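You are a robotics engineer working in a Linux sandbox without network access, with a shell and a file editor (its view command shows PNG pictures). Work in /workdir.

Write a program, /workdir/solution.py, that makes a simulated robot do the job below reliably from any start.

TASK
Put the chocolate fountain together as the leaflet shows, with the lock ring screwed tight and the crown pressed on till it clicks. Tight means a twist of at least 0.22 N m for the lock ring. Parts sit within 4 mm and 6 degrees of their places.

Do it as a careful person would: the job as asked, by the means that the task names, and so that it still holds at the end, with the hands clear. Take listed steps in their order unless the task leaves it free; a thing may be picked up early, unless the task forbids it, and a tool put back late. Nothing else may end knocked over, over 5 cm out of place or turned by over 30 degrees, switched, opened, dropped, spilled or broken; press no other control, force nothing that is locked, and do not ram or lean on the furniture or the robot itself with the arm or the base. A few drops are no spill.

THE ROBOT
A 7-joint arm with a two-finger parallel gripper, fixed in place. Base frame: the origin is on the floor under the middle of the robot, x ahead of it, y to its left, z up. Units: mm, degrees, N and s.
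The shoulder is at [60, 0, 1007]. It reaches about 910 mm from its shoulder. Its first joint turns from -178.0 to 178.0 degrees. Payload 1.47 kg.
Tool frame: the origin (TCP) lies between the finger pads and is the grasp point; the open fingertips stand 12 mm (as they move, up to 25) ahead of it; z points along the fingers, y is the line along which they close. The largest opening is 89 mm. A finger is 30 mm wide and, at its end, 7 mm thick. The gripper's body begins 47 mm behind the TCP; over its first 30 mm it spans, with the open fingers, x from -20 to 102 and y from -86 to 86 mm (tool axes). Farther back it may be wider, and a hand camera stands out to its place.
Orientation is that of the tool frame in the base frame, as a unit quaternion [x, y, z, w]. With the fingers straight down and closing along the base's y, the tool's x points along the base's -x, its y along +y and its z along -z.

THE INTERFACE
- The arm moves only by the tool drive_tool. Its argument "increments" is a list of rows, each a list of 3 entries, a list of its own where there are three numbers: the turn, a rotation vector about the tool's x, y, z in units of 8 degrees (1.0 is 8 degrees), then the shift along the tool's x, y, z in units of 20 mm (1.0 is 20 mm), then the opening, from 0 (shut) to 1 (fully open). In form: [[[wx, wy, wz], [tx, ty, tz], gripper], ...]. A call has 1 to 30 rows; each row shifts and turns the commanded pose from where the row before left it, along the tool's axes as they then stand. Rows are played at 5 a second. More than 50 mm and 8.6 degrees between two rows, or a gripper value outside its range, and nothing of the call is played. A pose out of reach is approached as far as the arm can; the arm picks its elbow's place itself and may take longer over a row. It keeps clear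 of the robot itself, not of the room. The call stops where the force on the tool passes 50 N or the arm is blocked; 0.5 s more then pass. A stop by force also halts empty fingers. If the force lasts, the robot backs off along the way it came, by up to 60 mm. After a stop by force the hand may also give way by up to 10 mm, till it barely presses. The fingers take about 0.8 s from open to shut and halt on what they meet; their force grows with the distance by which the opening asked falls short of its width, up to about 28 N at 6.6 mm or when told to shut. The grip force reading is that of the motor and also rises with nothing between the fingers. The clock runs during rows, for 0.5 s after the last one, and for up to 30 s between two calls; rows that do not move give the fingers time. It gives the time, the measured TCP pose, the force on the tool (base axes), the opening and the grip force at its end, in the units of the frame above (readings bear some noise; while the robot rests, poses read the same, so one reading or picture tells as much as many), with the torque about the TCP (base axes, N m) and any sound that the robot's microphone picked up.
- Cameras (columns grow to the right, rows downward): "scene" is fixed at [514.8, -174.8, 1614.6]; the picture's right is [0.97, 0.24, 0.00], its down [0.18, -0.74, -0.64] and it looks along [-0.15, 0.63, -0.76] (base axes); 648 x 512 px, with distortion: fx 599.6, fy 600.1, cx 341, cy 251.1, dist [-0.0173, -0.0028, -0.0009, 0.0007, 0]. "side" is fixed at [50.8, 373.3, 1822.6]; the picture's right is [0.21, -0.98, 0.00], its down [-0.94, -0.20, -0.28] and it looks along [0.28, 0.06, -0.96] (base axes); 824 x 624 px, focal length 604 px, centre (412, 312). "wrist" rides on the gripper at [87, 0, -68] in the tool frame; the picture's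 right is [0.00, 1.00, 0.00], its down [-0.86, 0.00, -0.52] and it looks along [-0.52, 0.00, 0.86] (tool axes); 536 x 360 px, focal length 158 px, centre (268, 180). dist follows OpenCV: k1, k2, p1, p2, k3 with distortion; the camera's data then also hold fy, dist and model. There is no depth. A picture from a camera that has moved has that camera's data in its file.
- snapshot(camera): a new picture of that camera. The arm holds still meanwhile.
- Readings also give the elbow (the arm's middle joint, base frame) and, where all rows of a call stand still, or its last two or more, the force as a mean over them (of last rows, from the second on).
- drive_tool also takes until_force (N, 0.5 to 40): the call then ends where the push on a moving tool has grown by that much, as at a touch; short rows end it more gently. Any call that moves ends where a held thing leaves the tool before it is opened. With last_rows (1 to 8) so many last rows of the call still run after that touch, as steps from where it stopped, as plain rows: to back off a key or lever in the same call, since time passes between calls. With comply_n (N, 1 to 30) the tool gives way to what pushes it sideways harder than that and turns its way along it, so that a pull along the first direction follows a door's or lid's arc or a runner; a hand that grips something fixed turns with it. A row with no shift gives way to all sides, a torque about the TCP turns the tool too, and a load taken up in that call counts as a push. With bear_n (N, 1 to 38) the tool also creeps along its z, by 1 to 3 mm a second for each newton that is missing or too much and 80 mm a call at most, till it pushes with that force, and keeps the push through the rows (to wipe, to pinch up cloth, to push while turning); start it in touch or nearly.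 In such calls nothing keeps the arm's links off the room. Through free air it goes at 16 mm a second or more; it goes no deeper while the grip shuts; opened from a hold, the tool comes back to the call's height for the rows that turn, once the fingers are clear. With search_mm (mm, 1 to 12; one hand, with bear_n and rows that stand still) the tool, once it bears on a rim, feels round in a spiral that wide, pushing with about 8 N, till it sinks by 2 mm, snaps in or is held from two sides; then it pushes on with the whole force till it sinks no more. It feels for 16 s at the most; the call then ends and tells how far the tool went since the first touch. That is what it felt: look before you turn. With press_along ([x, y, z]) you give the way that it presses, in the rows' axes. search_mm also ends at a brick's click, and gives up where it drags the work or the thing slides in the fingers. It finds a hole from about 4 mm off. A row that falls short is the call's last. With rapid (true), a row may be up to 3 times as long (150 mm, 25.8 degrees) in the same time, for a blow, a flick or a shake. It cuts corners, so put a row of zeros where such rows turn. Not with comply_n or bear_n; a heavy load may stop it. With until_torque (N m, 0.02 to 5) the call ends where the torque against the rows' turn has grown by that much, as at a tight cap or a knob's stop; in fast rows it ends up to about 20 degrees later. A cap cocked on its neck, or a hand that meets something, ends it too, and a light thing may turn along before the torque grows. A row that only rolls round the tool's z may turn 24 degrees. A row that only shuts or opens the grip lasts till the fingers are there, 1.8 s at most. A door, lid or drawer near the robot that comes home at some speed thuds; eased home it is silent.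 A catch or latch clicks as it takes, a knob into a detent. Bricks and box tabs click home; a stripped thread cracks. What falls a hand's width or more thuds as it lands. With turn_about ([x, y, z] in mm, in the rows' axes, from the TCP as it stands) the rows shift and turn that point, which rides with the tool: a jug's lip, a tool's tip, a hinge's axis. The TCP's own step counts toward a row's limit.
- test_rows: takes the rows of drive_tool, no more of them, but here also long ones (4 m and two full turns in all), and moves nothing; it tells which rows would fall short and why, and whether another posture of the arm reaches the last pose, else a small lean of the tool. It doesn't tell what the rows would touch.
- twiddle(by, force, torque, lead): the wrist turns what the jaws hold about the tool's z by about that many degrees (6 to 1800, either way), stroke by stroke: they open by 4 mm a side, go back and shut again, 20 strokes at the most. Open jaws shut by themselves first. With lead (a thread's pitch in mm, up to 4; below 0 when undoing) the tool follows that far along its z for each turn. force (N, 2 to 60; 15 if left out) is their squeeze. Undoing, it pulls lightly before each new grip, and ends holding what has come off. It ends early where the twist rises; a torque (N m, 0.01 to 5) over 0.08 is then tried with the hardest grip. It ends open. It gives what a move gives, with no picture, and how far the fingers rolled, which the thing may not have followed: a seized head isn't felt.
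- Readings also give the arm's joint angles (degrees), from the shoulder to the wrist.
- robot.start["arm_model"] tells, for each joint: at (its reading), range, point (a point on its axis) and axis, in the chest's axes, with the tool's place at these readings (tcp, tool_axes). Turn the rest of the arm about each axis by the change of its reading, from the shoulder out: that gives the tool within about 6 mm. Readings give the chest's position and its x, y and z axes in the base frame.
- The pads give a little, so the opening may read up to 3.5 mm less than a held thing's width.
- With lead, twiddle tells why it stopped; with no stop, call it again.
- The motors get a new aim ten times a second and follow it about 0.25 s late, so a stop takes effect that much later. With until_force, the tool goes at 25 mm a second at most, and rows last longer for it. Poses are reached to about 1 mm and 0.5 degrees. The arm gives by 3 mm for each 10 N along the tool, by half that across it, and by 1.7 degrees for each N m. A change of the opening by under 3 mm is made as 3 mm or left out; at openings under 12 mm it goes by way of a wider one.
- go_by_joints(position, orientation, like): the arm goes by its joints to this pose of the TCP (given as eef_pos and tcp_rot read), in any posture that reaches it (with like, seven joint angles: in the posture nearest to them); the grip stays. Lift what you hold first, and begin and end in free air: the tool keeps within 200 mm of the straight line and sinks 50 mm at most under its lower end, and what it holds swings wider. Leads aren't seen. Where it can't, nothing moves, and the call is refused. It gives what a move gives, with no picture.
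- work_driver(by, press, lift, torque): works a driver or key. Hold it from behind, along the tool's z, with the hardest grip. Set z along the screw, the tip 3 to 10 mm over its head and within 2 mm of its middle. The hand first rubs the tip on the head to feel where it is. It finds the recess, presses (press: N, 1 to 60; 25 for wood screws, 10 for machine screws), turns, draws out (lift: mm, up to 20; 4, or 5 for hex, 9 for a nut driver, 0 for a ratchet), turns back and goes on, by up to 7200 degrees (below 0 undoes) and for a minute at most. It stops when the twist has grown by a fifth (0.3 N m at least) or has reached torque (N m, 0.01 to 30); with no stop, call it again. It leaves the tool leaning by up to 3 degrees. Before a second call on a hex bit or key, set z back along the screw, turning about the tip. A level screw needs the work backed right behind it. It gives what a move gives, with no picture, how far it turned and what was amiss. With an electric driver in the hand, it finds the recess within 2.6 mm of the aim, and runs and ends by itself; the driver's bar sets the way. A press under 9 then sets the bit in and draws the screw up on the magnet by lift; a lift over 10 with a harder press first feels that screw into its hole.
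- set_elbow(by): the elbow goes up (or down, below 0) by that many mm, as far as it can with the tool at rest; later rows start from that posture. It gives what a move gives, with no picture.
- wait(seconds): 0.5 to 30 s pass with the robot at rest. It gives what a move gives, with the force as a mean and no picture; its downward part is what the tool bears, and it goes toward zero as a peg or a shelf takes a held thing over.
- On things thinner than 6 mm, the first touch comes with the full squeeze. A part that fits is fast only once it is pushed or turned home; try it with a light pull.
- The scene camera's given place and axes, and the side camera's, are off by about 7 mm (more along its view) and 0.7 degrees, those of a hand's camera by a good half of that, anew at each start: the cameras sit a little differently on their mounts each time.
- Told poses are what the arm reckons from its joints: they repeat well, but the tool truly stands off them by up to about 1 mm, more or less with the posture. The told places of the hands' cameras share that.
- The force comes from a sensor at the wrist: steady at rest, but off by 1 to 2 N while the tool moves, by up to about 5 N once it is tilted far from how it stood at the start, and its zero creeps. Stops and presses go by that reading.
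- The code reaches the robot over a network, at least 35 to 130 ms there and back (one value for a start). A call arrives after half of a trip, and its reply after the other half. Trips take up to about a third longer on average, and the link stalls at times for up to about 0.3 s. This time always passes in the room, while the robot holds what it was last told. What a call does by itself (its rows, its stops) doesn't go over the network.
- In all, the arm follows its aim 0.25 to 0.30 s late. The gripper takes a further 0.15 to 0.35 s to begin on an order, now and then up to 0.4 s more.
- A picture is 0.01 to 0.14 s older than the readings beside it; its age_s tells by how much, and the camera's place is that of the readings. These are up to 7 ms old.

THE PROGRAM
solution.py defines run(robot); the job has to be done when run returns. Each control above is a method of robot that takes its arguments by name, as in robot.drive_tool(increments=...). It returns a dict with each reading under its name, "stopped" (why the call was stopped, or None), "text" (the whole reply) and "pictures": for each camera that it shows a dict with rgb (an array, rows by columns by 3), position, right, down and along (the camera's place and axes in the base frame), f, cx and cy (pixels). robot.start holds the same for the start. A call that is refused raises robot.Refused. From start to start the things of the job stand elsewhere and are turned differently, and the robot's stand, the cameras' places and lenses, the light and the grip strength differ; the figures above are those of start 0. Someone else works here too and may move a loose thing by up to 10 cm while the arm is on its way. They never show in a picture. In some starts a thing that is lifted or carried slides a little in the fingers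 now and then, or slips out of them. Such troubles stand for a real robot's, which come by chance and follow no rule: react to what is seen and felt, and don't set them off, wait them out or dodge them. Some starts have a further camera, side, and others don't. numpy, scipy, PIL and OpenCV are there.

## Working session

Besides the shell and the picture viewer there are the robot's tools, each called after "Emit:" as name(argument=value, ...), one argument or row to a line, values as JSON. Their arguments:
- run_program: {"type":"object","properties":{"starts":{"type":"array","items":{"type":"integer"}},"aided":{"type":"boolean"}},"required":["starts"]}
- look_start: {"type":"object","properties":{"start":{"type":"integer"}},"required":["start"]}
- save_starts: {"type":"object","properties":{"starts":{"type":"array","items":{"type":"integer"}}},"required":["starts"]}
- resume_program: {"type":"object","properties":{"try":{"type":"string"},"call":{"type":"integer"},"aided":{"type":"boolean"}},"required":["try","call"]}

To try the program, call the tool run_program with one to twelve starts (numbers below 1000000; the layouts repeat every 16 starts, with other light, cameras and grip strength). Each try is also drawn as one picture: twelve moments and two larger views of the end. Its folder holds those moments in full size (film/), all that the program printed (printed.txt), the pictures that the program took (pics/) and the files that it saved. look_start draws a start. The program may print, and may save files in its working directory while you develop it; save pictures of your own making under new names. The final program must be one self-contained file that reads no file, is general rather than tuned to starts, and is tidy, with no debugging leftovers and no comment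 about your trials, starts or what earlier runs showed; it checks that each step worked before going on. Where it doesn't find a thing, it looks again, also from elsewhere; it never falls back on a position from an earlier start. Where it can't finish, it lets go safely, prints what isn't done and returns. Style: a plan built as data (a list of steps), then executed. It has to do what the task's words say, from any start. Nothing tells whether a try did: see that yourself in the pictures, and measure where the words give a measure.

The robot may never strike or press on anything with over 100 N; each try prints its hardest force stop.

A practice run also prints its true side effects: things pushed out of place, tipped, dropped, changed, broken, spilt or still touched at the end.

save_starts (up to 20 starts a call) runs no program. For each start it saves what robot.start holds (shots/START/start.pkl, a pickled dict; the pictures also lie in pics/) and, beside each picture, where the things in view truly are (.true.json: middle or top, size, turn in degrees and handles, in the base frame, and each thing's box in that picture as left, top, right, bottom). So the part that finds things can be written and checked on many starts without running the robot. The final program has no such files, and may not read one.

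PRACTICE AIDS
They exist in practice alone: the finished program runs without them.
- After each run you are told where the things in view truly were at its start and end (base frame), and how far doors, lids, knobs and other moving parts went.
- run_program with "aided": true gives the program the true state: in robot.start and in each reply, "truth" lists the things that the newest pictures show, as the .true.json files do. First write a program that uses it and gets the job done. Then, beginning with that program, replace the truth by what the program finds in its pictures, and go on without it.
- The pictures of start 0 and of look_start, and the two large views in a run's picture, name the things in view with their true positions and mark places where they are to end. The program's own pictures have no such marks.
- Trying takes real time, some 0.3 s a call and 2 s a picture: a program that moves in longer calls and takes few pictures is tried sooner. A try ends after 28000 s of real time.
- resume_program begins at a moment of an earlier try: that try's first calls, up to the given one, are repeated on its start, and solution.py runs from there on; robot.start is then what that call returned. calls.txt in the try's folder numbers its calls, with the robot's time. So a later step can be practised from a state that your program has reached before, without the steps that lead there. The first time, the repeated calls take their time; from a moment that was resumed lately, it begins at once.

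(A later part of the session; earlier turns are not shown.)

View /workdir/tmp/leaf.png

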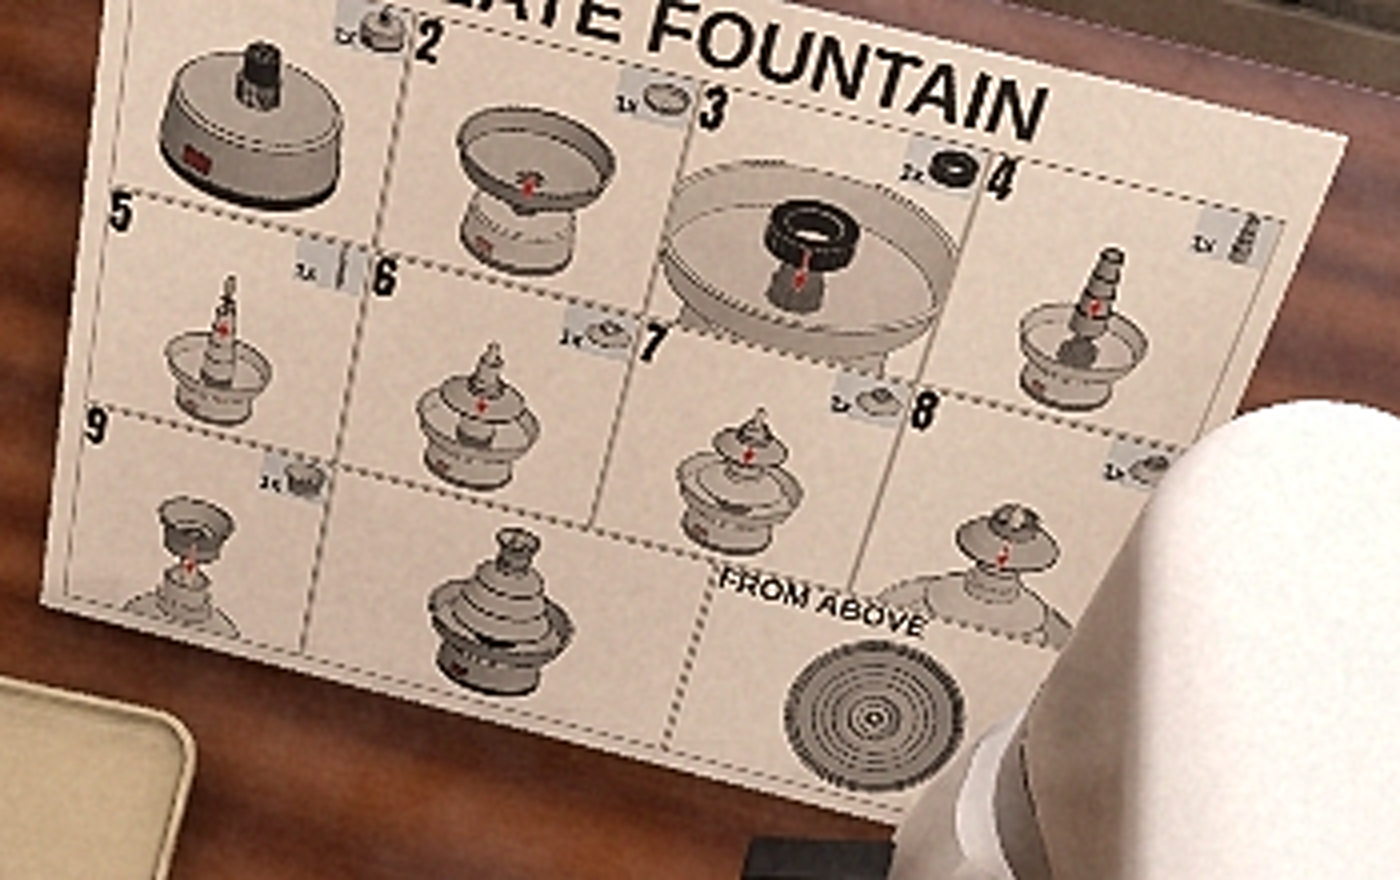

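```bash
cd /workdir; mkdir -p dev; cat > dev/lib0.py <<'EOF'
import numpy as np, pickle
from scipy.spatial.transform import Rotation as Rot

def frame(phi, tilt=0.0):
    """tool x (camera side) at azimuth phi; tilt>0 raises the camera side"""
    c, s = np.cos(np.radians(phi)), np.sin(np.radians(phi))
    R = np.array([[c, s, 0], [s, -c, 0], [0, 0, -1.0]])
    return R @ Rot.from_euler('y', tilt, degrees=True).as_matrix()

def tip(w):
    y = 35.465 - (88.8 - w) / 2
    return 12 + np.sqrt(55**2 - y * y) - 42.04

class Arm:
    def __init__(s, robot):
        s.r = robot; s.take(robot.start); s.g = min(1, robot.start['width'] / 88.8); s.shots = []
    def take(s, o):
        s.o = o; s.p = np.array(o['eef_pos']); s.R = Rot.from_quat(o['tcp_rot']).as_matrix(); return o
    def rows(s, p, R, step=40, ang=8):
        rv = Rot.from_matrix(s.R.T @ R).as_rotvec(degrees=True)
        n = int(max(1, np.ceil(np.linalg.norm(p - s.p) / step), np.ceil(np.linalg.norm(rv) / ang)))
        out = []; Rc = s.R
        for i in range(n):
            out.append([(rv / n / 8).tolist(), (Rc.T @ (p - s.p) / n / 20).tolist(), s.g])
            Rc = Rc @ Rot.from_rotvec(rv / n, degrees=True).as_matrix()
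        return out
    def move(s, p, R=None, step=40, ang=8, say=False, **k):
        p = np.array(p, float); R = s.R if R is None else R
        rows = s.rows(p, R, step, ang)
        for i in range(0, len(rows), 30):
            o = s.take(s.r.drive_tool(increments=rows[i:i + 30], **k))
            if o['stopped']: break
        print('move', p.round(1), 'err', (s.p - p).round(1), Rot.from_matrix(s.R.T @ R).as_rotvec(degrees=True).round(2), 'F', o['ft_force'], o['wrist_torque'], 'w', o['width'], o['stopped'], o['joint angles'], o['t'])
        if say: print(o['text'])
        return o
    def grip(s, w, n=1):
        s.g = min(1, w / 88.8)
        o = s.take(s.r.drive_tool(increments=[[[0,0,0],[0,0,0],s.g]] * n))
        print('grip', w, '->', o['width'], o['grasp_force'], o['eef_pos'], o['ft_force'], o['wrist_torque'], o['t'])
        return o
    def snap(s, cam='wrist', tag=''):
        o = s.r.snapshot(camera=cam)
        s.shots.append(dict(tag=tag, cam=cam, pic=o['pictures'][cam], p=o.get('eef_pos'), q=o.get('tcp_rot'), w=o.get('width'), truth=o.get('truth')))
        return o
    def save(s, name='shots.pkl'):
        pickle.dump(s.shots, open(name, 'wb'))
EOF
cat dev/lib0.py - > solution.py <<'EOF'

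def run(robot):
    a = Arm(robot)
    T = {t['name']: t for t in robot.start['truth']} if isinstance(robot.start['truth'], list) else None
    print(robot.start['truth'])
    az = lambda p: np.degrees(np.arctan2(p[1], p[0] - 60))
    a.move(a.p, frame(az(a.p)), say=True)
    print(list(a.o.keys()), list(a.o['pictures'].keys()))
    for name, h in [('fountain tower', 930), ('fountain crown', 850), ('lock ring', 830), ('fountain basin', 850), ('chocolate fountain base', 880), ('auger', 945), ('large fountain tier', 830), ('medium fountain tier', 830), ('small fountain tier', 830)]:
        c = np.array(T[name]['centre'])
        a.move([a.p[0], a.p[1], 980])
        yaw = -90 if name in ('fountain crown',) else 0
        a.move([c[0], c[1], 980], frame(az(c) + yaw))
        a.move([c[0], c[1], h], frame(az(c) + yaw))
        o = a.snap('wrist', name)
    print(o['text'])
    a.move([a.p[0], a.p[1], 980])
    for name, d, h in [('chocolate fountain base', 0, 880), ('fountain tower', 60, 850)]:
        c = np.array(T[name]['centre'])
        phi = az(c) + 150
        u = np.array([np.cos(np.radians(phi)), np.sin(np.radians(phi)), 0])
        a.move([c[0] + d * u[0], c[1] + d * u[1], 980], frame(phi - 75))
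        a.move([c[0] + d * u[0], c[1] + d * u[1], 980], frame(phi))
        a.move([c[0] + d * u[0], c[1] + d * u[1], h], frame(phi, -35))
        a.snap('wrist', name + ' side')
        a.move([c[0] + d * u[0], c[1] + d * u[1], 980], frame(phi))
    a.snap('side'); a.snap('scene')
    a.save()
EOF
```

```text
(no output)
```

Emit:
run_program(
  starts=[0],
  aided=true,
)

```text
start 0: the program ran to its end; ended at 67 s after 50 calls; force stops 1, the hardest at 59 N; side effects: none; picture: runs/002_start0/film.png
truly, at the start (base frame, mm): chocolate fountain base middle [479.0, 516.0, 804.0], turned -164.0 degrees; fountain basin middle [243.0, 753.0, 782.0], turned 31.0 degrees; fountain tower middle [122.0, 639.0, 828.0], turned -38.0 degrees; auger middle [640.0, 420.0, 841.0], turned -47.0 degrees; large fountain tier middle [702.0, 321.0, 777.0], turned -47.0 degrees; medium fountain tier middle [594.0, 208.0, 777.0], turned -47.0 degrees; small fountain tier middle [541.0, 322.0, 777.0], turned -47.0 degrees; lock ring middle [252.0, 539.0, 769.0], turned -38.0 degrees; fountain crown middle [187.0, 589.0, 774.0], turned -38.0 degrees
truly, at the end (base frame, mm): chocolate fountain base middle [479.0, 516.0, 804.0], turned -164.0 degrees; fountain basin middle [243.0, 753.0, 782.0], turned 31.0 degrees; fountain tower middle [122.0, 639.0, 828.0], turned -38.0 degrees; auger middle [662.0, 414.0, 840.0], turned -50.0 degrees; large fountain tier middle [712.0, 316.0, 777.0], turned -49.0 degrees; medium fountain tier middle [601.0, 206.0, 777.0], turned -49.0 degrees; small fountain tier middle [550.0, 321.0, 777.0], turned -48.0 degrees; lock ring middle [252.0, 539.0, 769.0], turned -38.0 degrees; fountain crown middle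 [187.0, 589.0, 774.0], turned -38.0 degrees; fountain basin tray middle [254.0, 676.0, 763.0], turned -38.0 degrees
one [28.2, 58.7, 1.4, 41.2, 4.4, 77.7, -3.6] 36.4
move [676.3 363.2 980. ] err [ -2.4   0.7 -51.5] [ 1.33  0.36 -0.35] F [0.1, -0.5, -0.1] [0.07, 0.01, 0.02] w 88.8 None [29.0, 66.3, 1.2, 20.8, 3.1, 90.5, -1.8] 37.6
move [594. 208. 980.] err [-0.5  0.1  0.7] [0.07 0.25 0.28] F [0.0, -0.1, 0.5] [0.01, 0.0, 0.0] w 88.8 None [21.8, 19.8, -0.6, 89.1, 0.0, 71.3, -0.3] 39.6
move [594. 208. 830.] err [ 0.7 -0.2 -0.4] [ 0.09  0.13 -0.19] F [0.1, -0.1, 0.4] [0.02, 0.02, 0.0] w 88.8 None [21.4, 28.7, -0.2, 101.5, -0.1, 49.9, 0.3] 41.0
move [594.7 207.8 980. ] err [-0.6 -0.1 -0.3] [ 0.11  0.02 -0.  ] F [0.3, -0.3, 0.3] [0.04, 0.05, 0.0] w 88.8 None [21.1, 19.7, 0.2, 89.3, -0.2, 71.1, 0.3] 42.6
move [541. 322. 980.] err [ 0.5 -0.7  0.2] [-0.01 -0.36 -0.19] F [-0.1, -0.5, 0.0] [0.07, -0.02, 0.0] w 88.8 None [28.8, 20.6, 6.0, 88.1, -2.3, 71.1, 1.5] 44.0
move [541. 322. 830.] err [-1.5  0.3 -0.1] [-0.07  0.22  0.39] F [0.1, -0.5, 0.0] [0.08, 0.02, 0.0] w 88.8 None [30.4, 29.5, 4.0, 100.4, -2.4, 50.4, 1.2] 45.5
taken
move [539.5 322.3 980. ] err [ 0.2 -0.5 -0.6] [-0.    0.   -0.11] F [0.1, -0.1, -0.4] [0.01, 0.01, 0.01] w 88.8 None [29.8, 20.8, 4.9, 87.9, -1.7, 71.5, 0.8] 47.0
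move [479. 516. 980.] err [1.5 0.4 2. ] [ 0.2  -0.1  -0.18] F [0.5, 0.2, 0.3] [-0.04, 0.06, 0.02] w 88.8 None [40.5, 45.3, 21.3, 50.9, -15.0, 85.7, -68.8] 50.1
move [479. 516. 980.] err [ 0.5 -0.2  0. ] [ 0.13 -0.09 -0.19] F [0.3, 0.0, 0.4] [-0.01, 0.04, 0.0] w 88.8 None [35.3, 47.2, 32.6, 51.0, -23.2, 86.9, -140.7] 52.7
move [479. 516. 880.] err [ 0.3 -0.6  0.2] [-0.15  0.23  0.28] F [-0.2, -0.6, 0.2] [0.05, 0.0, 0.04] w 88.8 None [37.8, 29.4, 18.0, 102.9, -59.6, 30.2, -101.7] 55.1
move [479. 516. 980.] err [-0.7  0.3 -0.5] [ 0.27 -0.18  0.51] F [-0.2, -0.4, 0.1] [0.05, -0.03, 0.0] w 88.8 None [35.4, 47.0, 32.3, 51.3, -22.7, 86.7, -141.3] 56.7
move [ 87.1 590.2 980. ] err [ 1.7  2.4 -0.7] [ 0.04  0.23 -0.44] F [-0.4, -0.1, -0.3] [0.01, -0.05, 0.0] w 88.8 None [60.0, 28.2, 36.3, 82.6, -17.1, 74.8, -61.5] 60.1
move [ 87.1 590.2 980. ] err [-1.2  0.4  0.4] [ 0.26  0.   -0.2 ] F [0.1, -0.5, -0.9] [0.07, 0.01, 0.0] w 88.8 None [52.0, 31.1, 48.0, 83.0, -23.1, 76.0, -132.9] 63.5
move [ 87.1 590.2 850. ] err [ 0.3 -0.2  0.3] [-0.2  -0.24  0.51] F [0.2, -0.3, 0.8] [-0.03, 0.08, 0.03] w 88.8 None [62.0, 23.3, 30.1, 118.1, -73.8, 30.7, -85.1] 65.1
move [ 87.1 590.2 980. ] err [-0.  -1.1 -0.2] [0.15 0.21 0.06] F [0.2, -0.5, 0.1] [0.07, 0.03, 0.01] w 88.8 None [52.2, 30.3, 47.1, 83.8, -22.4, 75.3, -133.5] 66.9
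```

```bash
cd /workdir; ls runs/002_start0 runs/002_start0/pics; cut -c1-260 runs/002_start0/printed.txt | head -42; head -5 runs/002_start0/calls.txt | cut -c1-300
```

```text
runs/002_start0:
calls.txt
film
film.png
pics
printed.txt
shots.pkl
solution.py

runs/002_start0/pics:
000_scene.json
000_scene.png
000_side.json
000_side.png
000_wrist.json
000_wrist.png
006_wrist.json
006_wrist.png
011_wrist.json
011_wrist.png
016_wrist.json
016_wrist.png
021_wrist.json
021_wrist.png
025_wrist.json
025_wrist.png
030_wrist.json
030_wrist.png
035_wrist.json
035_wrist.png
040_wrist.json
040_wrist.png
045_wrist.json
045_wrist.png
051_wrist.json
051_wrist.png
057_wrist.json
057_wrist.png
060_side.json
060_side.png
061_scene.json
061_scene.png
[{'name': 'chocolate fountain base', 'centre': [479.0, 516.0, 804.0], 'size': [132.0, 132.0, 98.0], 'yaw': -164.0, 'tilt': 0, 'foot_top_z': [755.0, 853.0]}, {'name': 'fountain basin', 'centre': [243.0, 753.0, 782.0], 'size': [181.0, 181.0, 42.0], 'yaw': 31.0, 
move [  43.6  482.4 1112.1] err [ 0.4 -0.1 -0.4] [-0.    0.16 -0.  ] F [0.1, -0.3, -0.4] [0.05, 0.02, 0.0] w 88.8 None [87.8, 1.7, 4.1, 91.2, -0.1, 87.2, 0.1] 3.0
t: 3.0
eef_pos: [44.0, 482.3, 1111.7]
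tcp_rot: [0.695, 0.719, -0.001, 0.001]
ft_force: [0.1, -0.3, -0.4]
wrist_torque: [0.05, 0.02, 0.0]
width: 88.8
grasp_force: 0.2
joint angles: [87.8, 1.7, 4.1, 91.2, -0.1, 87.2, 0.1]
elbow: [59.0, 61.0, 1298.0]
joints allow a turn about the tool's z of: [170.0, -170.0]
chest position: [0.0, 0.1, 1006.9]
chest axes: [[1.0, 0.0, 0.0], [0.0, 1.0, 0.0], [0.0, 0.0, 1.0]]
['stopped', 'text', 't', 'eef_pos', 'tcp_rot', 'ft_force', 'wrist_torque', 'width', 'grasp_force', 'joint angles', 'elbow', "joints allow a turn about the tool's z of", 'chest position', 'chest axes', 'truth', 'pictures'] []
move [ 44.  482.3 980. ] err [-0.3  0.9  0.4] [0.   0.   0.16] F [-0.2, 0.3, -0.2] [-0.03, -0.02, 0.01] w 88.8 None [86.3, 2.2, 5.8, 112.1, -0.2, 65.8, 0.0] 4.4
move [122. 639. 980.] err [ 0.9 -0.3  0.5] [ 0.25  0.07 -0.37] F [-0.2, -0.3, 0.0] [0.04, -0.04, 0.0] w 88.8 None [85.1, 36.0, -1.1, 64.4, 0.4, 79.5, 0.0] 6.2
move [122. 639. 930.] err [-1.4  0.   1.3] [-0.33 -0.15  0.27] F [0.1, -0.2, 0.0] [0.03, 0.03, -0.01] w 88.8 None [84.7, 36.4, -0.3, 71.9, 0.5, 71.6, -0.4] 7.2
move [120.6 639.  980. ] err [ 0.5  0.1 -1.2] [ 0.08  0.08 -0.  ] F [0.1, -0.4, -0.3] [0.05, 0.02, 0.0] w 88.8 None [84.4, 36.0, 0.1, 64.7, 0.2, 79.2, -0.2] 8.2
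move [187. 589. 980.] err [ 0.5 -0.4  0.4] [-0.22  0.14 -0.35] F [0.1, -0.2, -0.1] [0.04, 0.01, -0.01] w 88.8 None [90.8, 26.7, -17.4, 80.2, 8.2, 74.0, 85.4] 11.4
move [187. 589. 850.] err [ 0.4 -0.1 -0.8] [-0.1   0.13  0.23] F [0.6, 0.1, -0.2] [-0.02, 0.09, -0.01] w 88.8 None [91.4, 33.3, -16.9, 92.4, 11.2, 55.8, 82.8] 13.0
move [187.4 588.9 980. ] err [-1.2 -0.1  0.4] [ 0.2  -0.25  0.  ] F [0.1, 0.3, 0.1] [-0.04, 0.02, 0.0] w 88.8 None [90.7, 27.0, -17.0, 79.8, 7.8, 74.5, 85.2] 14.4
move [252. 539. 980.] err [ 0.7  0.9 -0.4] [-0.16  0.03  0.23] F [-0.3, -1.0, -0.1] [0.15, -0.05, 0.0] w 88.8 None [77.1, 19.9, -8.2, 89.3, 3.0, 71.0, -2.2] 17.3
move [252. 539. 830.] err [0.8 0.1 0.1] [ 0.07 -0.09 -0.34] F [0.2, -0.2, 0.7] [0.03, 0.01, -0.02] w 88.8 None [78.0, 28.7, -8.8, 102.0, 5.4, 49.7, -3.4] 18.7
move [252.8 539.1 980. ] err [-0.7  0.2  0.4] [ 0.07 -0.09 -0.  ] F [0.1, 0.1, 0.5] [-0.01, 0.02, 0.0] w 88.8 None [77.1, 19.5, -8.0, 89.7, 2.7, 70.8, -1.4] 20.3
move [243. 753. 980.] err [  2.9 -92.8  -0.1] [ 0.18  0.14 -2.44] F [0.1, -0.2, 0.2] [0.03, 0.01, 0.01] w 88.8 None [75.9, 58.6, -6.6, 25.7, 5.5, 95.9, -0.9] 21.8
move [243. 753. 850.] err [  2.3 -88.8 121.2] [ 0.09  0.07 -2.44] F [0.0, 0.5, -0.1] [-0.07, 0.01, -0.01] w 88.8 None [75.7, 61.4, -6.3, 22.0, 5.4, 96.7, -0.6] 22.8
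move [245.3 664.2 980. ] err [-0.1 -1.  -4. ] [ 0.05 -0.25 -0.  ] F [0.0, -1.0, 0.2] [0.15, 0.01, 0.0] w 88.8 None [75.6, 61.4, -6.1, 21.2, 5.3, 97.3, -0.5] 23.9
move [479. 516. 980.] err [-0.5  0.5  0.1] [-0.16 -0.2   0.26] F [0.1, 0.2, -0.4] [-0.02, 0.04, 0.0] w 88.8 None [53.8, 43.4, -5.6, 52.5, 4.1, 84.0, -1.9] 26.0
move [479. 516. 880.] err [ 0.5 -0.6 -0.6] [0. 0. 0.] F [-0.1, -0.3, -0.5] [0.03, -0.01, 0.01] w 88.8 None [55.7, 44.4, -7.9, 67.5, 5.9, 68.4, -3.0] 27.4
move [479.5 515.4 980. ] err [-0.1  0.3 -0.1] [ 0.16  0.2  -0.1 ] F [0.1, 0.0, 0.0] [-0.01, 0.01, 0.0] w 88.8 None [54.5, 44.4, -7.3, 50.8, 5.0, 85.3, -1.9] 28.8
move [640. 420. 980.] err [-72.8  42.2  -0.3] [0.07 0.14 6.8 ] F [0.1, 0.2, 0.3] [-0.03, 0.02, 0.01] w 88.8 None [43.8, 60.5, -7.0, 22.2, 6.1, 97.5, -1.6] 30.8
move [640. 420. 945.] err [-65.9  36.6  30.4] [0.11 0.04 5.78] F [0.0, -0.2, -0.7] [0.02, 0.01, 0.0] w 88.8 None [42.8, 59.1, -5.0, 25.5, 4.2, 95.5, -1.0] 32.4
move [574.1 456.6 980. ] err [-1.1 -0.5 -0.3] [ 0.04 -0.11 -0.  ] F [-0.1, -0.3, 0.0] [0.05, 0.0, 0.0] w 88.8 None [42.1, 58.4, -1.8, 26.1, 1.5, 95.6, -0.4] 33.5
move [702. 321. 980.] err [-111.8  116.    -1.9] [ 0.11  0.03 13.21] F [0.1, 0.0, 0.5] [0.0, 0.03, 0.0] w 88.8 None [39.9, 61.3, -1.9, 20.9, 1.6, 97.9, -0.7] 34.5
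move [702. 321. 830.] err [-25.7  42.2  60.1] [-5.51 -2.6   5.15] F [-0.1, -0.4, 2.4] [0.17, 0.08, 0.02] w 88.8 stopped in row 6: the force on the tool passed its limit at 59 N (the readings are from after the stop); the commanded pose is now the measured one 
move [676.3 363.2 980. ] err [ -2.4   0.7 -51.5] [ 1.33  0.36 -0.35] F [0.1, -0.5, -0.1] [0.07, 0.01, 0.02] w 88.8 None [29.0, 66.3, 1.2, 20.8, 3.1, 90.5, -1.8] 37.6
move [594. 208. 980.] err [-0.5  0.1  0.7] [0.07 0.25 0.28] F [0.0, -0.1, 0.5] [0.01, 0.0, 0.0] w 88.8 None [21.8, 19.8, -0.6, 89.1, 0.0, 71.3, -0.3] 39.6
move [594. 208. 830.] err [ 0.7 -0.2 -0.4] [ 0.09  0.13 -0.19] F [0.1, -0.1, 0.4] [0.02, 0.02, 0.0] w 88.8 None [21.4, 28.7, -0.2, 101.5, -0.1, 49.9, 0.3] 41.0
move [594.7 207.8 980. ] err [-0.6 -0.1 -0.3] [ 0.11  0.02 -0.  ] F [0.3, -0.3, 0.3] [0.04, 0.05, 0.0] w 88.8 None [21.1, 19.7, 0.2, 89.3, -0.2, 71.1, 0.3] 42.6
move [541. 322. 980.] err [ 0.5 -0.7  0.2] [-0.01 -0.36 -0.19] F [-0.1, -0.5, 0.0] [0.07, -0.02, 0.0] w 88.8 None [28.8, 20.6, 6.0, 88.1, -2.3, 71.1, 1.5] 44.0
move [541. 322. 830.] err [-1.5  0.3 -0.1] [-0.07  0.22  0.39] F [0.1, -0.5, 0.0] [0.08, 0.02, 0.0] w 88.8 None [30.4, 29.5, 4.0, 100.4, -2.4, 50.4, 1.2] 45.5
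1 3.0 s drive_tool
2 4.4 s drive_tool
3 6.2 s drive_tool
4 7.2 s drive_tool
5 7.2 s snapshot
```

View /workdir/runs/002_start0/film.png

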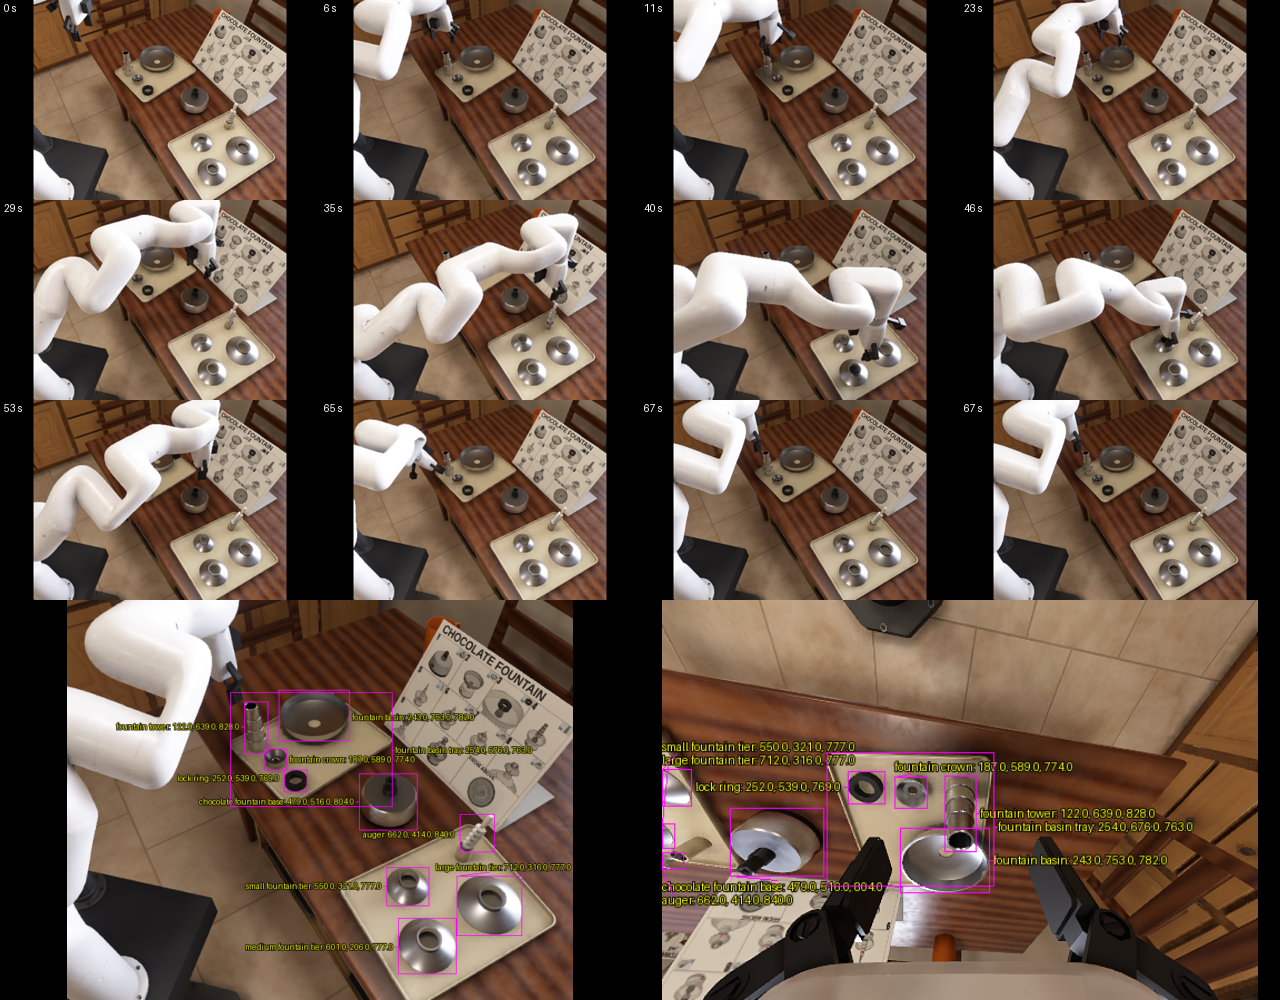

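```bash
cd /workdir; python3 -c "
import pickle,cv2,numpy as np
S=pickle.load(open('runs/002_start0/shots.pkl','rb'))
ims=[]
for i in [0,1,2,4,7,8]:
    im=S[i]['pic']['rgb'][:,:,::-1]
    ims.append(cv2.resize(im[100:240,188:348],None,fx=4,fy=4,interpolation=cv2.INTER_CUBIC))
cv2.imwrite('tmp/a.png',np.vstack([np.hstack(ims[:3]),np.hstack(ims[3:])]))
cv2.imwrite('tmp/b.png',cv2.resize(S[1]['pic']['rgb'][:,:,::-1],None,fx=2.5,fy=2.5,interpolation=cv2.INTER_CUBIC))
"
```

```text
(no output)
```

View /workdir/tmp/a.png

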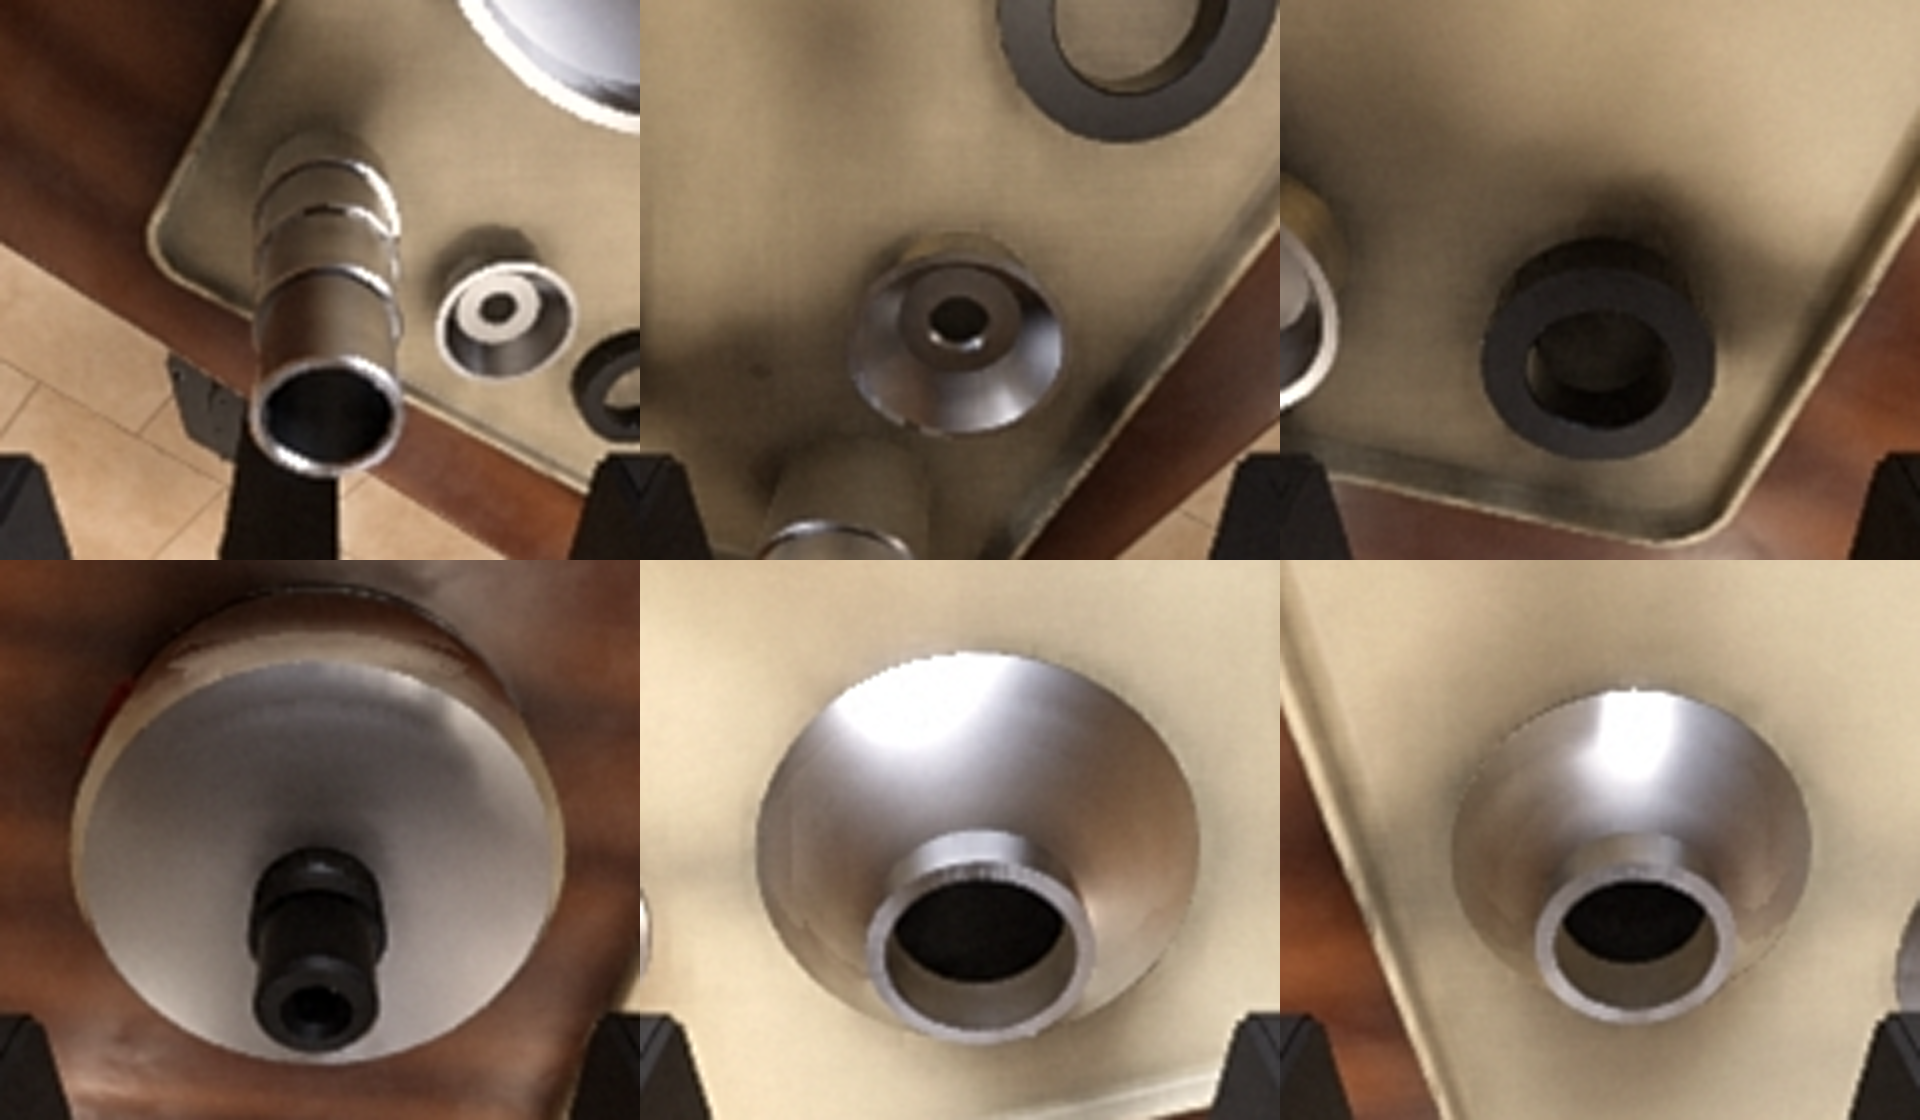

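View /workdir/tmp/b.png

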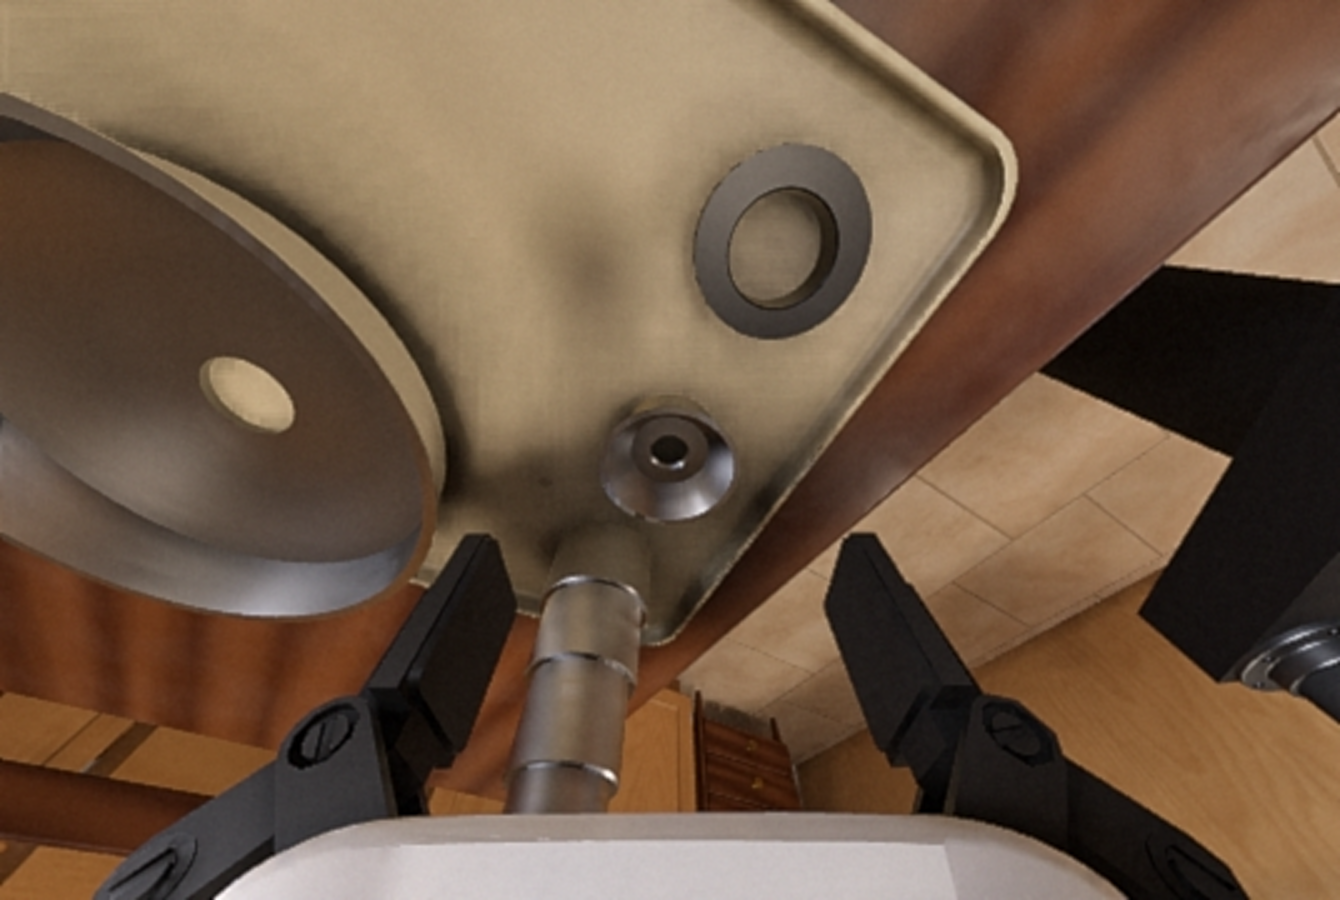

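```bash
cd /workdir; sed -i "s/Rot.from_euler('y', tilt, degrees=True)/Rot.from_euler('y', -tilt, degrees=True)/" dev/lib0.py
cat dev/lib0.py - > solution.py <<'EOF'

def run(robot):
    a = Arm(robot)
    T = {t['name']: t for t in robot.start['truth']}
    az = lambda p: np.degrees(np.arctan2(p[1], p[0] - 60))
    a.move(a.p, frame(az(a.p) + 90))
    a.move(a.p, frame(az(a.p)))
    print(robot.test_rows(increments=[[[0,0,0],[5,0,0],1],[[0,0,0],[25,0,0],1]]))
    print(robot.test_rows(increments=[[[0,0,0],[5,0,0],1],[[0,-5,0],[0,0,0],1]]))
    print(robot.test_rows(increments=[[[0,0,0],[-5,0,0],1],[[0,-7,0],[-5,0,10],1]]))
    print(robot.test_rows(increments=[[[0,0,15],[0,0,0],1],[[0,0,15],[0,0,0],1]]))
    for name, h in [('fountain tower', 915), ('fountain crown', 812), ('lock ring', 800), ('fountain basin', 830), ('chocolate fountain base', 872), ('auger', 935), ('large fountain tier', 815), ('medium fountain tier', 815), ('small fountain tier', 815)]:
        c = np.array(T[name]['centre'])
        a.move([a.p[0], a.p[1], 970])
        yaws = [az(c) - 120, az(c), az(c) + 120]
        if name == 'fountain crown':
            d = c - T['fountain tower']['centre']; yaws = [np.degrees(np.arctan2(d[1], d[0]))]
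        if name == 'large fountain tier':
            d = c - T['auger']['centre']; yaws = [np.degrees(np.arctan2(d[1], d[0])) + k for k in (-15, 15)]
        a.move([c[0], c[1], 970], frame(az(c)))
        a.snap('wrist', name + ' high')
        for y in yaws:
            a.move(a.p, frame(y))
            o = a.move([c[0], c[1], h], frame(y))
            if o['stopped']: a.save(); return
            a.snap('wrist', name)
        a.move([a.p[0], a.p[1], 970])
        a.move(a.p, frame(az(c)))
    a.save()
EOF
```

```text
(no output)
```

Emit:
run_program(
  starts=[1],
  aided=true,
)

```text
start 1: the program ran to its end; ended at 188 s after 123 calls; force stops 0; side effects: none; picture: runs/003_start1/film.png
truly, at the start (base frame, mm): chocolate fountain base middle [458.0, 88.0, 804.0], turned -42.0 degrees; fountain basin middle [501.0, 374.0, 782.0], turned -103.0 degrees; fountain tower middle [359.0, 491.0, 828.0], turned -103.0 degrees; auger middle [547.0, -132.0, 841.0], turned -96.0 degrees; large fountain tier middle [513.0, -244.0, 777.0], turned -96.0 degrees; medium fountain tier middle [357.0, -237.0, 777.0], turned -96.0 degrees; small fountain tier middle [408.0, -121.0, 777.0], turned -96.0 degrees; lock ring middle [322.0, 331.0, 769.0], turned -103.0 degrees; fountain crown middle [340.0, 411.0, 774.0], turned -103.0 degrees; fountain tier tray middle [440.0, -195.0, 778.0], turned -96.0 degrees; chocolate fountain leaflet middle [760.0, 100.0, 888.0], turned -90.0 degrees
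truly, at the end (base frame, mm): chocolate fountain base middle [458.0, 88.0, 804.0], turned -42.0 degrees; fountain basin middle [501.0, 374.0, 782.0], turned -103.0 degrees; fountain tower middle [359.0, 491.0, 828.0], turned -103.0 degrees; auger middle [547.0, -132.0, 841.0], turned -96.0 degrees; large fountain tier middle [513.0, -244.0, 777.0], turned -96.0 degrees; medium fountain tier middle [357.0, -237.0, 777.0], turned -96.0 degrees; small fountain tier middle [337.0, -133.0, 777.0], turned -96.0 degrees; lock ring middle [322.0, 331.0, 769.0], turned -103.0 degrees; fountain crown middle [340.0, 411.0, 774.0], turned -103.0 degrees; fountain tier tray middle [440.0, -195.0, 778.0], turned -96.0 degrees; chocolate fountain leaflet middle [760.0, 100.0, 888.0], turned -90.0 degrees
.06] F [-0.2, 0.0, -0.1] [0.01, -0.03, -0.01] w 88.8 None [-75.5, -1.2, 36.9, 146.7, 1.3, 34.3, -1.0] 156.4
move [ 356.9 -237.7  814.8] err [0.  0.7 0.2] [ 0.16 -0.01  0.08] F [-0.5, 0.2, -0.3] [-0.03, -0.07, -0.01] w 88.8 None [-68.3, -1.3, 29.7, 146.8, 1.3, 34.2, -121.1] 160.4
move [ 357. -237.  815.] err [-0.2  0.   0.1] [ 0.16 -0.01 -0.08] F [-0.3, 0.1, -0.3] [-0.02, -0.05, -0.01] w 88.8 None [-68.3, -1.3, 29.7, 146.9, 1.3, 34.2, -121.0] 161.2
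move [ 356.8 -237.   970. ] err [ 0.7 -0.2 -0.8] [0. 0. 0.] F [-0.2, 0.2, -0.5] [-0.02, -0.01, -0.01] w 88.8 None [-69.2, -19.6, 27.9, 134.1, 10.2, 63.7, -128.6] 162.7
move [ 357.5 -237.2  969.2] err [0.4 0.2 0.8] [ 0.15  0.07 -0.06] F [-0.2, -0.2, -0.2] [0.03, -0.03, -0.01] w 88.8 None [-92.2, -26.2, 47.6, 133.0, 20.7, 66.9, -17.5] 166.2
move [ 357.9 -237.   970. ] err [-0.1  0.   0.1] [0. 0. 0.] F [-0.4, -0.1, -0.2] [0.02, -0.05, -0.01] w 88.8 None [-92.2, -26.3, 47.6, 133.0, 20.7, 66.9, -17.5] 167.1
move [ 408. -121.  970.] err [ 0.  -0.1  0.3] [ 0.26  0.19 -0.28] F [-0.4, -0.3, -0.1] [0.03, -0.07, -0.01] w 88.8 None [-78.8, -33.2, 51.4, 134.6, 26.6, 69.9, -22.8] 168.5
move [ 408.  -121.1  970.3] err [ 0.   0.  -0.5] [0.07 0.15 0.14] F [-0.4, -0.1, -0.3] [0.02, -0.07, -0.01] w 88.8 None [-100.6, -55.5, 61.4, 132.2, 46.7, 85.0, 79.1] 172.2
move [ 408. -121.  815.] err [-0.5  0.  -0.3] [0.21 0.08 0.39] F [0.0, 0.0, -0.4] [0.0, -0.01, -0.02] w 88.8 None [-106.7, -55.3, 86.0, 143.3, 64.8, 65.3, 73.2] 173.6
move [ 407.5 -121.   814.7] err [0.8 0.2 0.3] [ 0.    0.   -0.17] F [-0.3, 0.0, -0.2] [0.0, -0.06, -0.01] w 88.8 None [-103.6, -31.8, 86.6, 145.8, 46.3, 46.8, -33.7] 177.2
move [ 408. -121.  815.] err [0.3 0.1 0.1] [ 0.    0.   -0.41] F [-0.3, 0.0, -0.1] [0.0, -0.05, -0.01] w 88.8 None [-103.6, -31.9, 86.6, 145.8, 46.4, 46.8, -33.6] 178.0
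move [ 408.3 -120.9  815.1] err [-0.5  0.1  0.1] [0.23 0.1  0.37] F [-0.5, 0.0, -0.1] [0.0, -0.07, -0.02] w 88.8 None [-88.8, -9.4, 71.2, 148.9, 15.6, 34.9, -131.9] 181.9
move [ 408. -121.  815.] err [0.  0.2 0.2] [-0.27  0.22  0.3 ] F [-0.3, 0.1, -0.2] [0.0, -0.05, -0.01] w 88.8 None [-89.5, -9.1, 71.9, 148.6, 14.5, 35.3, -130.8] 182.7
move [ 408.  -120.8  970. ] err [-0.2 -0.7 -0.4] [ 0.09 -0.07 -0.57] F [-0.6, -0.1, -0.3] [0.02, -0.08, -0.02] w 88.8 None [-75.4, -31.2, 48.9, 135.0, 24.5, 68.6, -141.0] 184.1
move [ 407.8 -121.5  969.6] err [ 0.5 -0.1 -0.2] [0.04 0.23 0.06] F [-0.3, 0.0, 0.0] [0.0, -0.05, -0.02] w 88.8 None [-98.4, -52.1, 61.2, 132.4, 44.1, 82.5, -38.5] 187.9
```

```bash
cd /workdir; sed -n 3,6p runs/003_start1/printed.txt | cut -c1-900; python3 -c "
import pickle,cv2,numpy as np
S=pickle.load(open('runs/003_start1/shots.pkl','rb'))
for i,s in enumerate(S): print(i,s['tag'],[t['centre'] for t in s['truth'] if t['name'].startswith('small')],end='; ')
ims=[]
for i in [5,11,15,19,20,23]:
    im=S[i]['pic']['rgb'][:,:,::-1]
    ims.append(cv2.resize(im[90:290,158:378],None,fx=3,fy=3,interpolation=cv2.INTER_CUBIC))
cv2.imwrite('tmp/a.png',np.vstack([np.hstack(ims[:3]),np.hstack(ims[3:])]))
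"
```

```text
{'stopped': None, 'text': 'would fall short: row 2 (row 2: the arm is stretched; short by 358.0 mm and 0.0 degrees; no clear posture reaches the last pose from here)', 'would fall short': 'row 2 (row 2: the arm is stretched; short by 358.0 mm and 0.0 degrees; no clear posture reaches the last pose from here)', 'truth': [{'name': 'chocolate fountain base', 'centre': [458.0, 88.0, 804.0], 'size': [132.0, 132.0, 98.0], 'yaw': -42.0, 'tilt': 0, 'foot_top_z': [755.0, 853.0]}, {'name': 'fountain basin', 'centre': [501.0, 374.0, 782.0], 'size': [181.0, 181.0, 42.0], 'yaw': -103.0, 'tilt': 0, 'foot_top_z': [761.0, 803.0]}, {'name': 'fountain tower', 'centre': [359.0, 491.0, 828.0], 'size': [50.0, 50.0, 134.0], 'yaw': -103.0, 'tilt': 0, 'foot_top_z': [761.0, 895.0]}, {'name': 'auger', 'centre': [547.0, -132.0, 841.0], 'size': [24.0, 24.0, 160.0], 'yaw': -96.0, 'tilt': 0, 'foot_top_z': [761.0, 921
{'stopped': None, 'text': 'would fall short: row 2 (row 2: the arm is stretched; short by 2.0 mm and 8.0 degrees; no clear posture reaches the last pose from here; it does with the tool turned by [16.0, -22.0, -14.0] degrees about the base axes)', 'would fall short': 'row 2 (row 2: the arm is stretched; short by 2.0 mm and 8.0 degrees; no clear posture reaches the last pose from here; it does with the tool turned by [16.0, -22.0, -14.0] degrees about the base axes)', 'truth': [{'name': 'chocolate fountain base', 'centre': [458.0, 88.0, 804.0], 'size': [132.0, 132.0, 98.0], 'yaw': -42.0, 'tilt': 0, 'foot_top_z': [755.0, 853.0]}, {'name': 'fountain basin', 'centre': [501.0, 374.0, 782.0], 'size': [181.0, 181.0, 42.0], 'yaw': -103.0, 'tilt': 0, 'foot_top_z': [761.0, 803.0]}, {'name': 'fountain tower', 'centre': [359.0, 491.0, 828.0], 'size': [50.0, 50.0, 134.0], 'yaw': -103.0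, 'tilt': 0, 'f
{'stopped': None, 'text': 'every row is in reach', 'every row is in reach': '', 'truth': [{'name': 'chocolate fountain base', 'centre': [458.0, 88.0, 804.0], 'size': [132.0, 132.0, 98.0], 'yaw': -42.0, 'tilt': 0, 'foot_top_z': [755.0, 853.0]}, {'name': 'fountain basin', 'centre': [501.0, 374.0, 782.0], 'size': [181.0, 181.0, 42.0], 'yaw': -103.0, 'tilt': 0, 'foot_top_z': [761.0, 803.0]}, {'name': 'fountain tower', 'centre': [359.0, 491.0, 828.0], 'size': [50.0, 50.0, 134.0], 'yaw': -103.0, 'tilt': 0, 'foot_top_z': [761.0, 895.0]}, {'name': 'auger', 'centre': [547.0, -132.0, 841.0], 'size': [24.0, 24.0, 160.0], 'yaw': -96.0, 'tilt': 0, 'foot_top_z': [761.0, 921.0]}, {'name': 'large fountain tier', 'centre': [513.0, -244.0, 777.0], 'size': [126.0, 126.0, 32.0], 'yaw': -96.0, 'tilt': 0, 'foot_top_z': [761.0, 793.0]}, {'name': 'medium fountain tier', 'centre': [357.0, -237.0, 777.0], 'size':
{'stopped': None, 'text': 'would fall short: row 2 (row 2: joint 7 at its end (1 is at the shoulder); short by 0.0 mm and 4.0 degrees; another posture of the arm reaches the last pose)', 'would fall short': 'row 2 (row 2: joint 7 at its end (1 is at the shoulder); short by 0.0 mm and 4.0 degrees; another posture of the arm reaches the last pose)', 'truth': [{'name': 'chocolate fountain base', 'centre': [458.0, 88.0, 804.0], 'size': [132.0, 132.0, 98.0], 'yaw': -42.0, 'tilt': 0, 'foot_top_z': [755.0, 853.0]}, {'name': 'fountain basin', 'centre': [501.0, 374.0, 782.0], 'size': [181.0, 181.0, 42.0], 'yaw': -103.0, 'tilt': 0, 'foot_top_z': [761.0, 803.0]}, {'name': 'fountain tower', 'centre': [359.0, 491.0, 828.0], 'size': [50.0, 50.0, 134.0], 'yaw': -103.0, 'tilt': 0, 'foot_top_z': [761.0, 895.0]}, {'name': 'auger', 'centre': [547.0, -132.0, 841.0], 'size': [24.0, 24.0, 160.0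], 'yaw': -96.0
0 fountain tower high [[408.0, -121.0, 777.0]]; 1 fountain tower [[408.0, -121.0, 777.0]]; 2 fountain tower [[408.0, -121.0, 777.0]]; 3 fountain tower [[408.0, -121.0, 777.0]]; 4 fountain crown high [[408.0, -121.0, 777.0]]; 5 fountain crown [[408.0, -121.0, 777.0]]; 6 lock ring high [[408.0, -121.0, 777.0]]; 7 lock ring [[408.0, -121.0, 777.0]]; 8 lock ring [[408.0, -121.0, 777.0]]; 9 lock ring [[408.0, -121.0, 777.0]]; 10 fountain basin high [[408.0, -121.0, 777.0]]; 11 fountain basin [[408.0, -121.0, 777.0]]; 12 fountain basin [[408.0, -121.0, 777.0]]; 13 fountain basin [[408.0, -121.0, 777.0]]; 14 chocolate fountain base high [[408.0, -121.0, 777.0]]; 15 chocolate fountain base [[408.0, -121.0, 777.0]]; 16 chocolate fountain base [[408.0, -121.0, 777.0]]; 17 chocolate fountain base [[408.0, -121.0, 777.0]]; 18 auger high [[408.0, -121.0, 777.0]]; 19 auger [[408.0, -121.0, 777.0]]; 20 auger [[408.0, -121.0, 777.0]]; 21 auger [[408.0, -121.0, 777.0]]; 22 large fountain tier high [[408.0, -121.0, 777.0]]; 23 large fountain tier [[408.0, -121.0, 777.0]]; 24 large fountain tier [[408.0, -121.0, 777.0]]; 25 medium fountain tier high [[408.0, -121.0, 777.0]]; 26 medium fountain tier [[408.0, -121.0, 777.0]]; 27 medium fountain tier [[408.0, -121.0, 777.0]]; 28 medium fountain tier [[408.0, -121.0, 777.0]]; 29 small fountain tier high [[408.0, -121.0, 777.0]]; 30 small fountain tier [[343.0, -132.0, 777.0]]; 31 small fountain tier [[337.0, -133.0, 777.0]]; 32 small fountain tier [[337.0, -133.0, 777.0]]; 
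```

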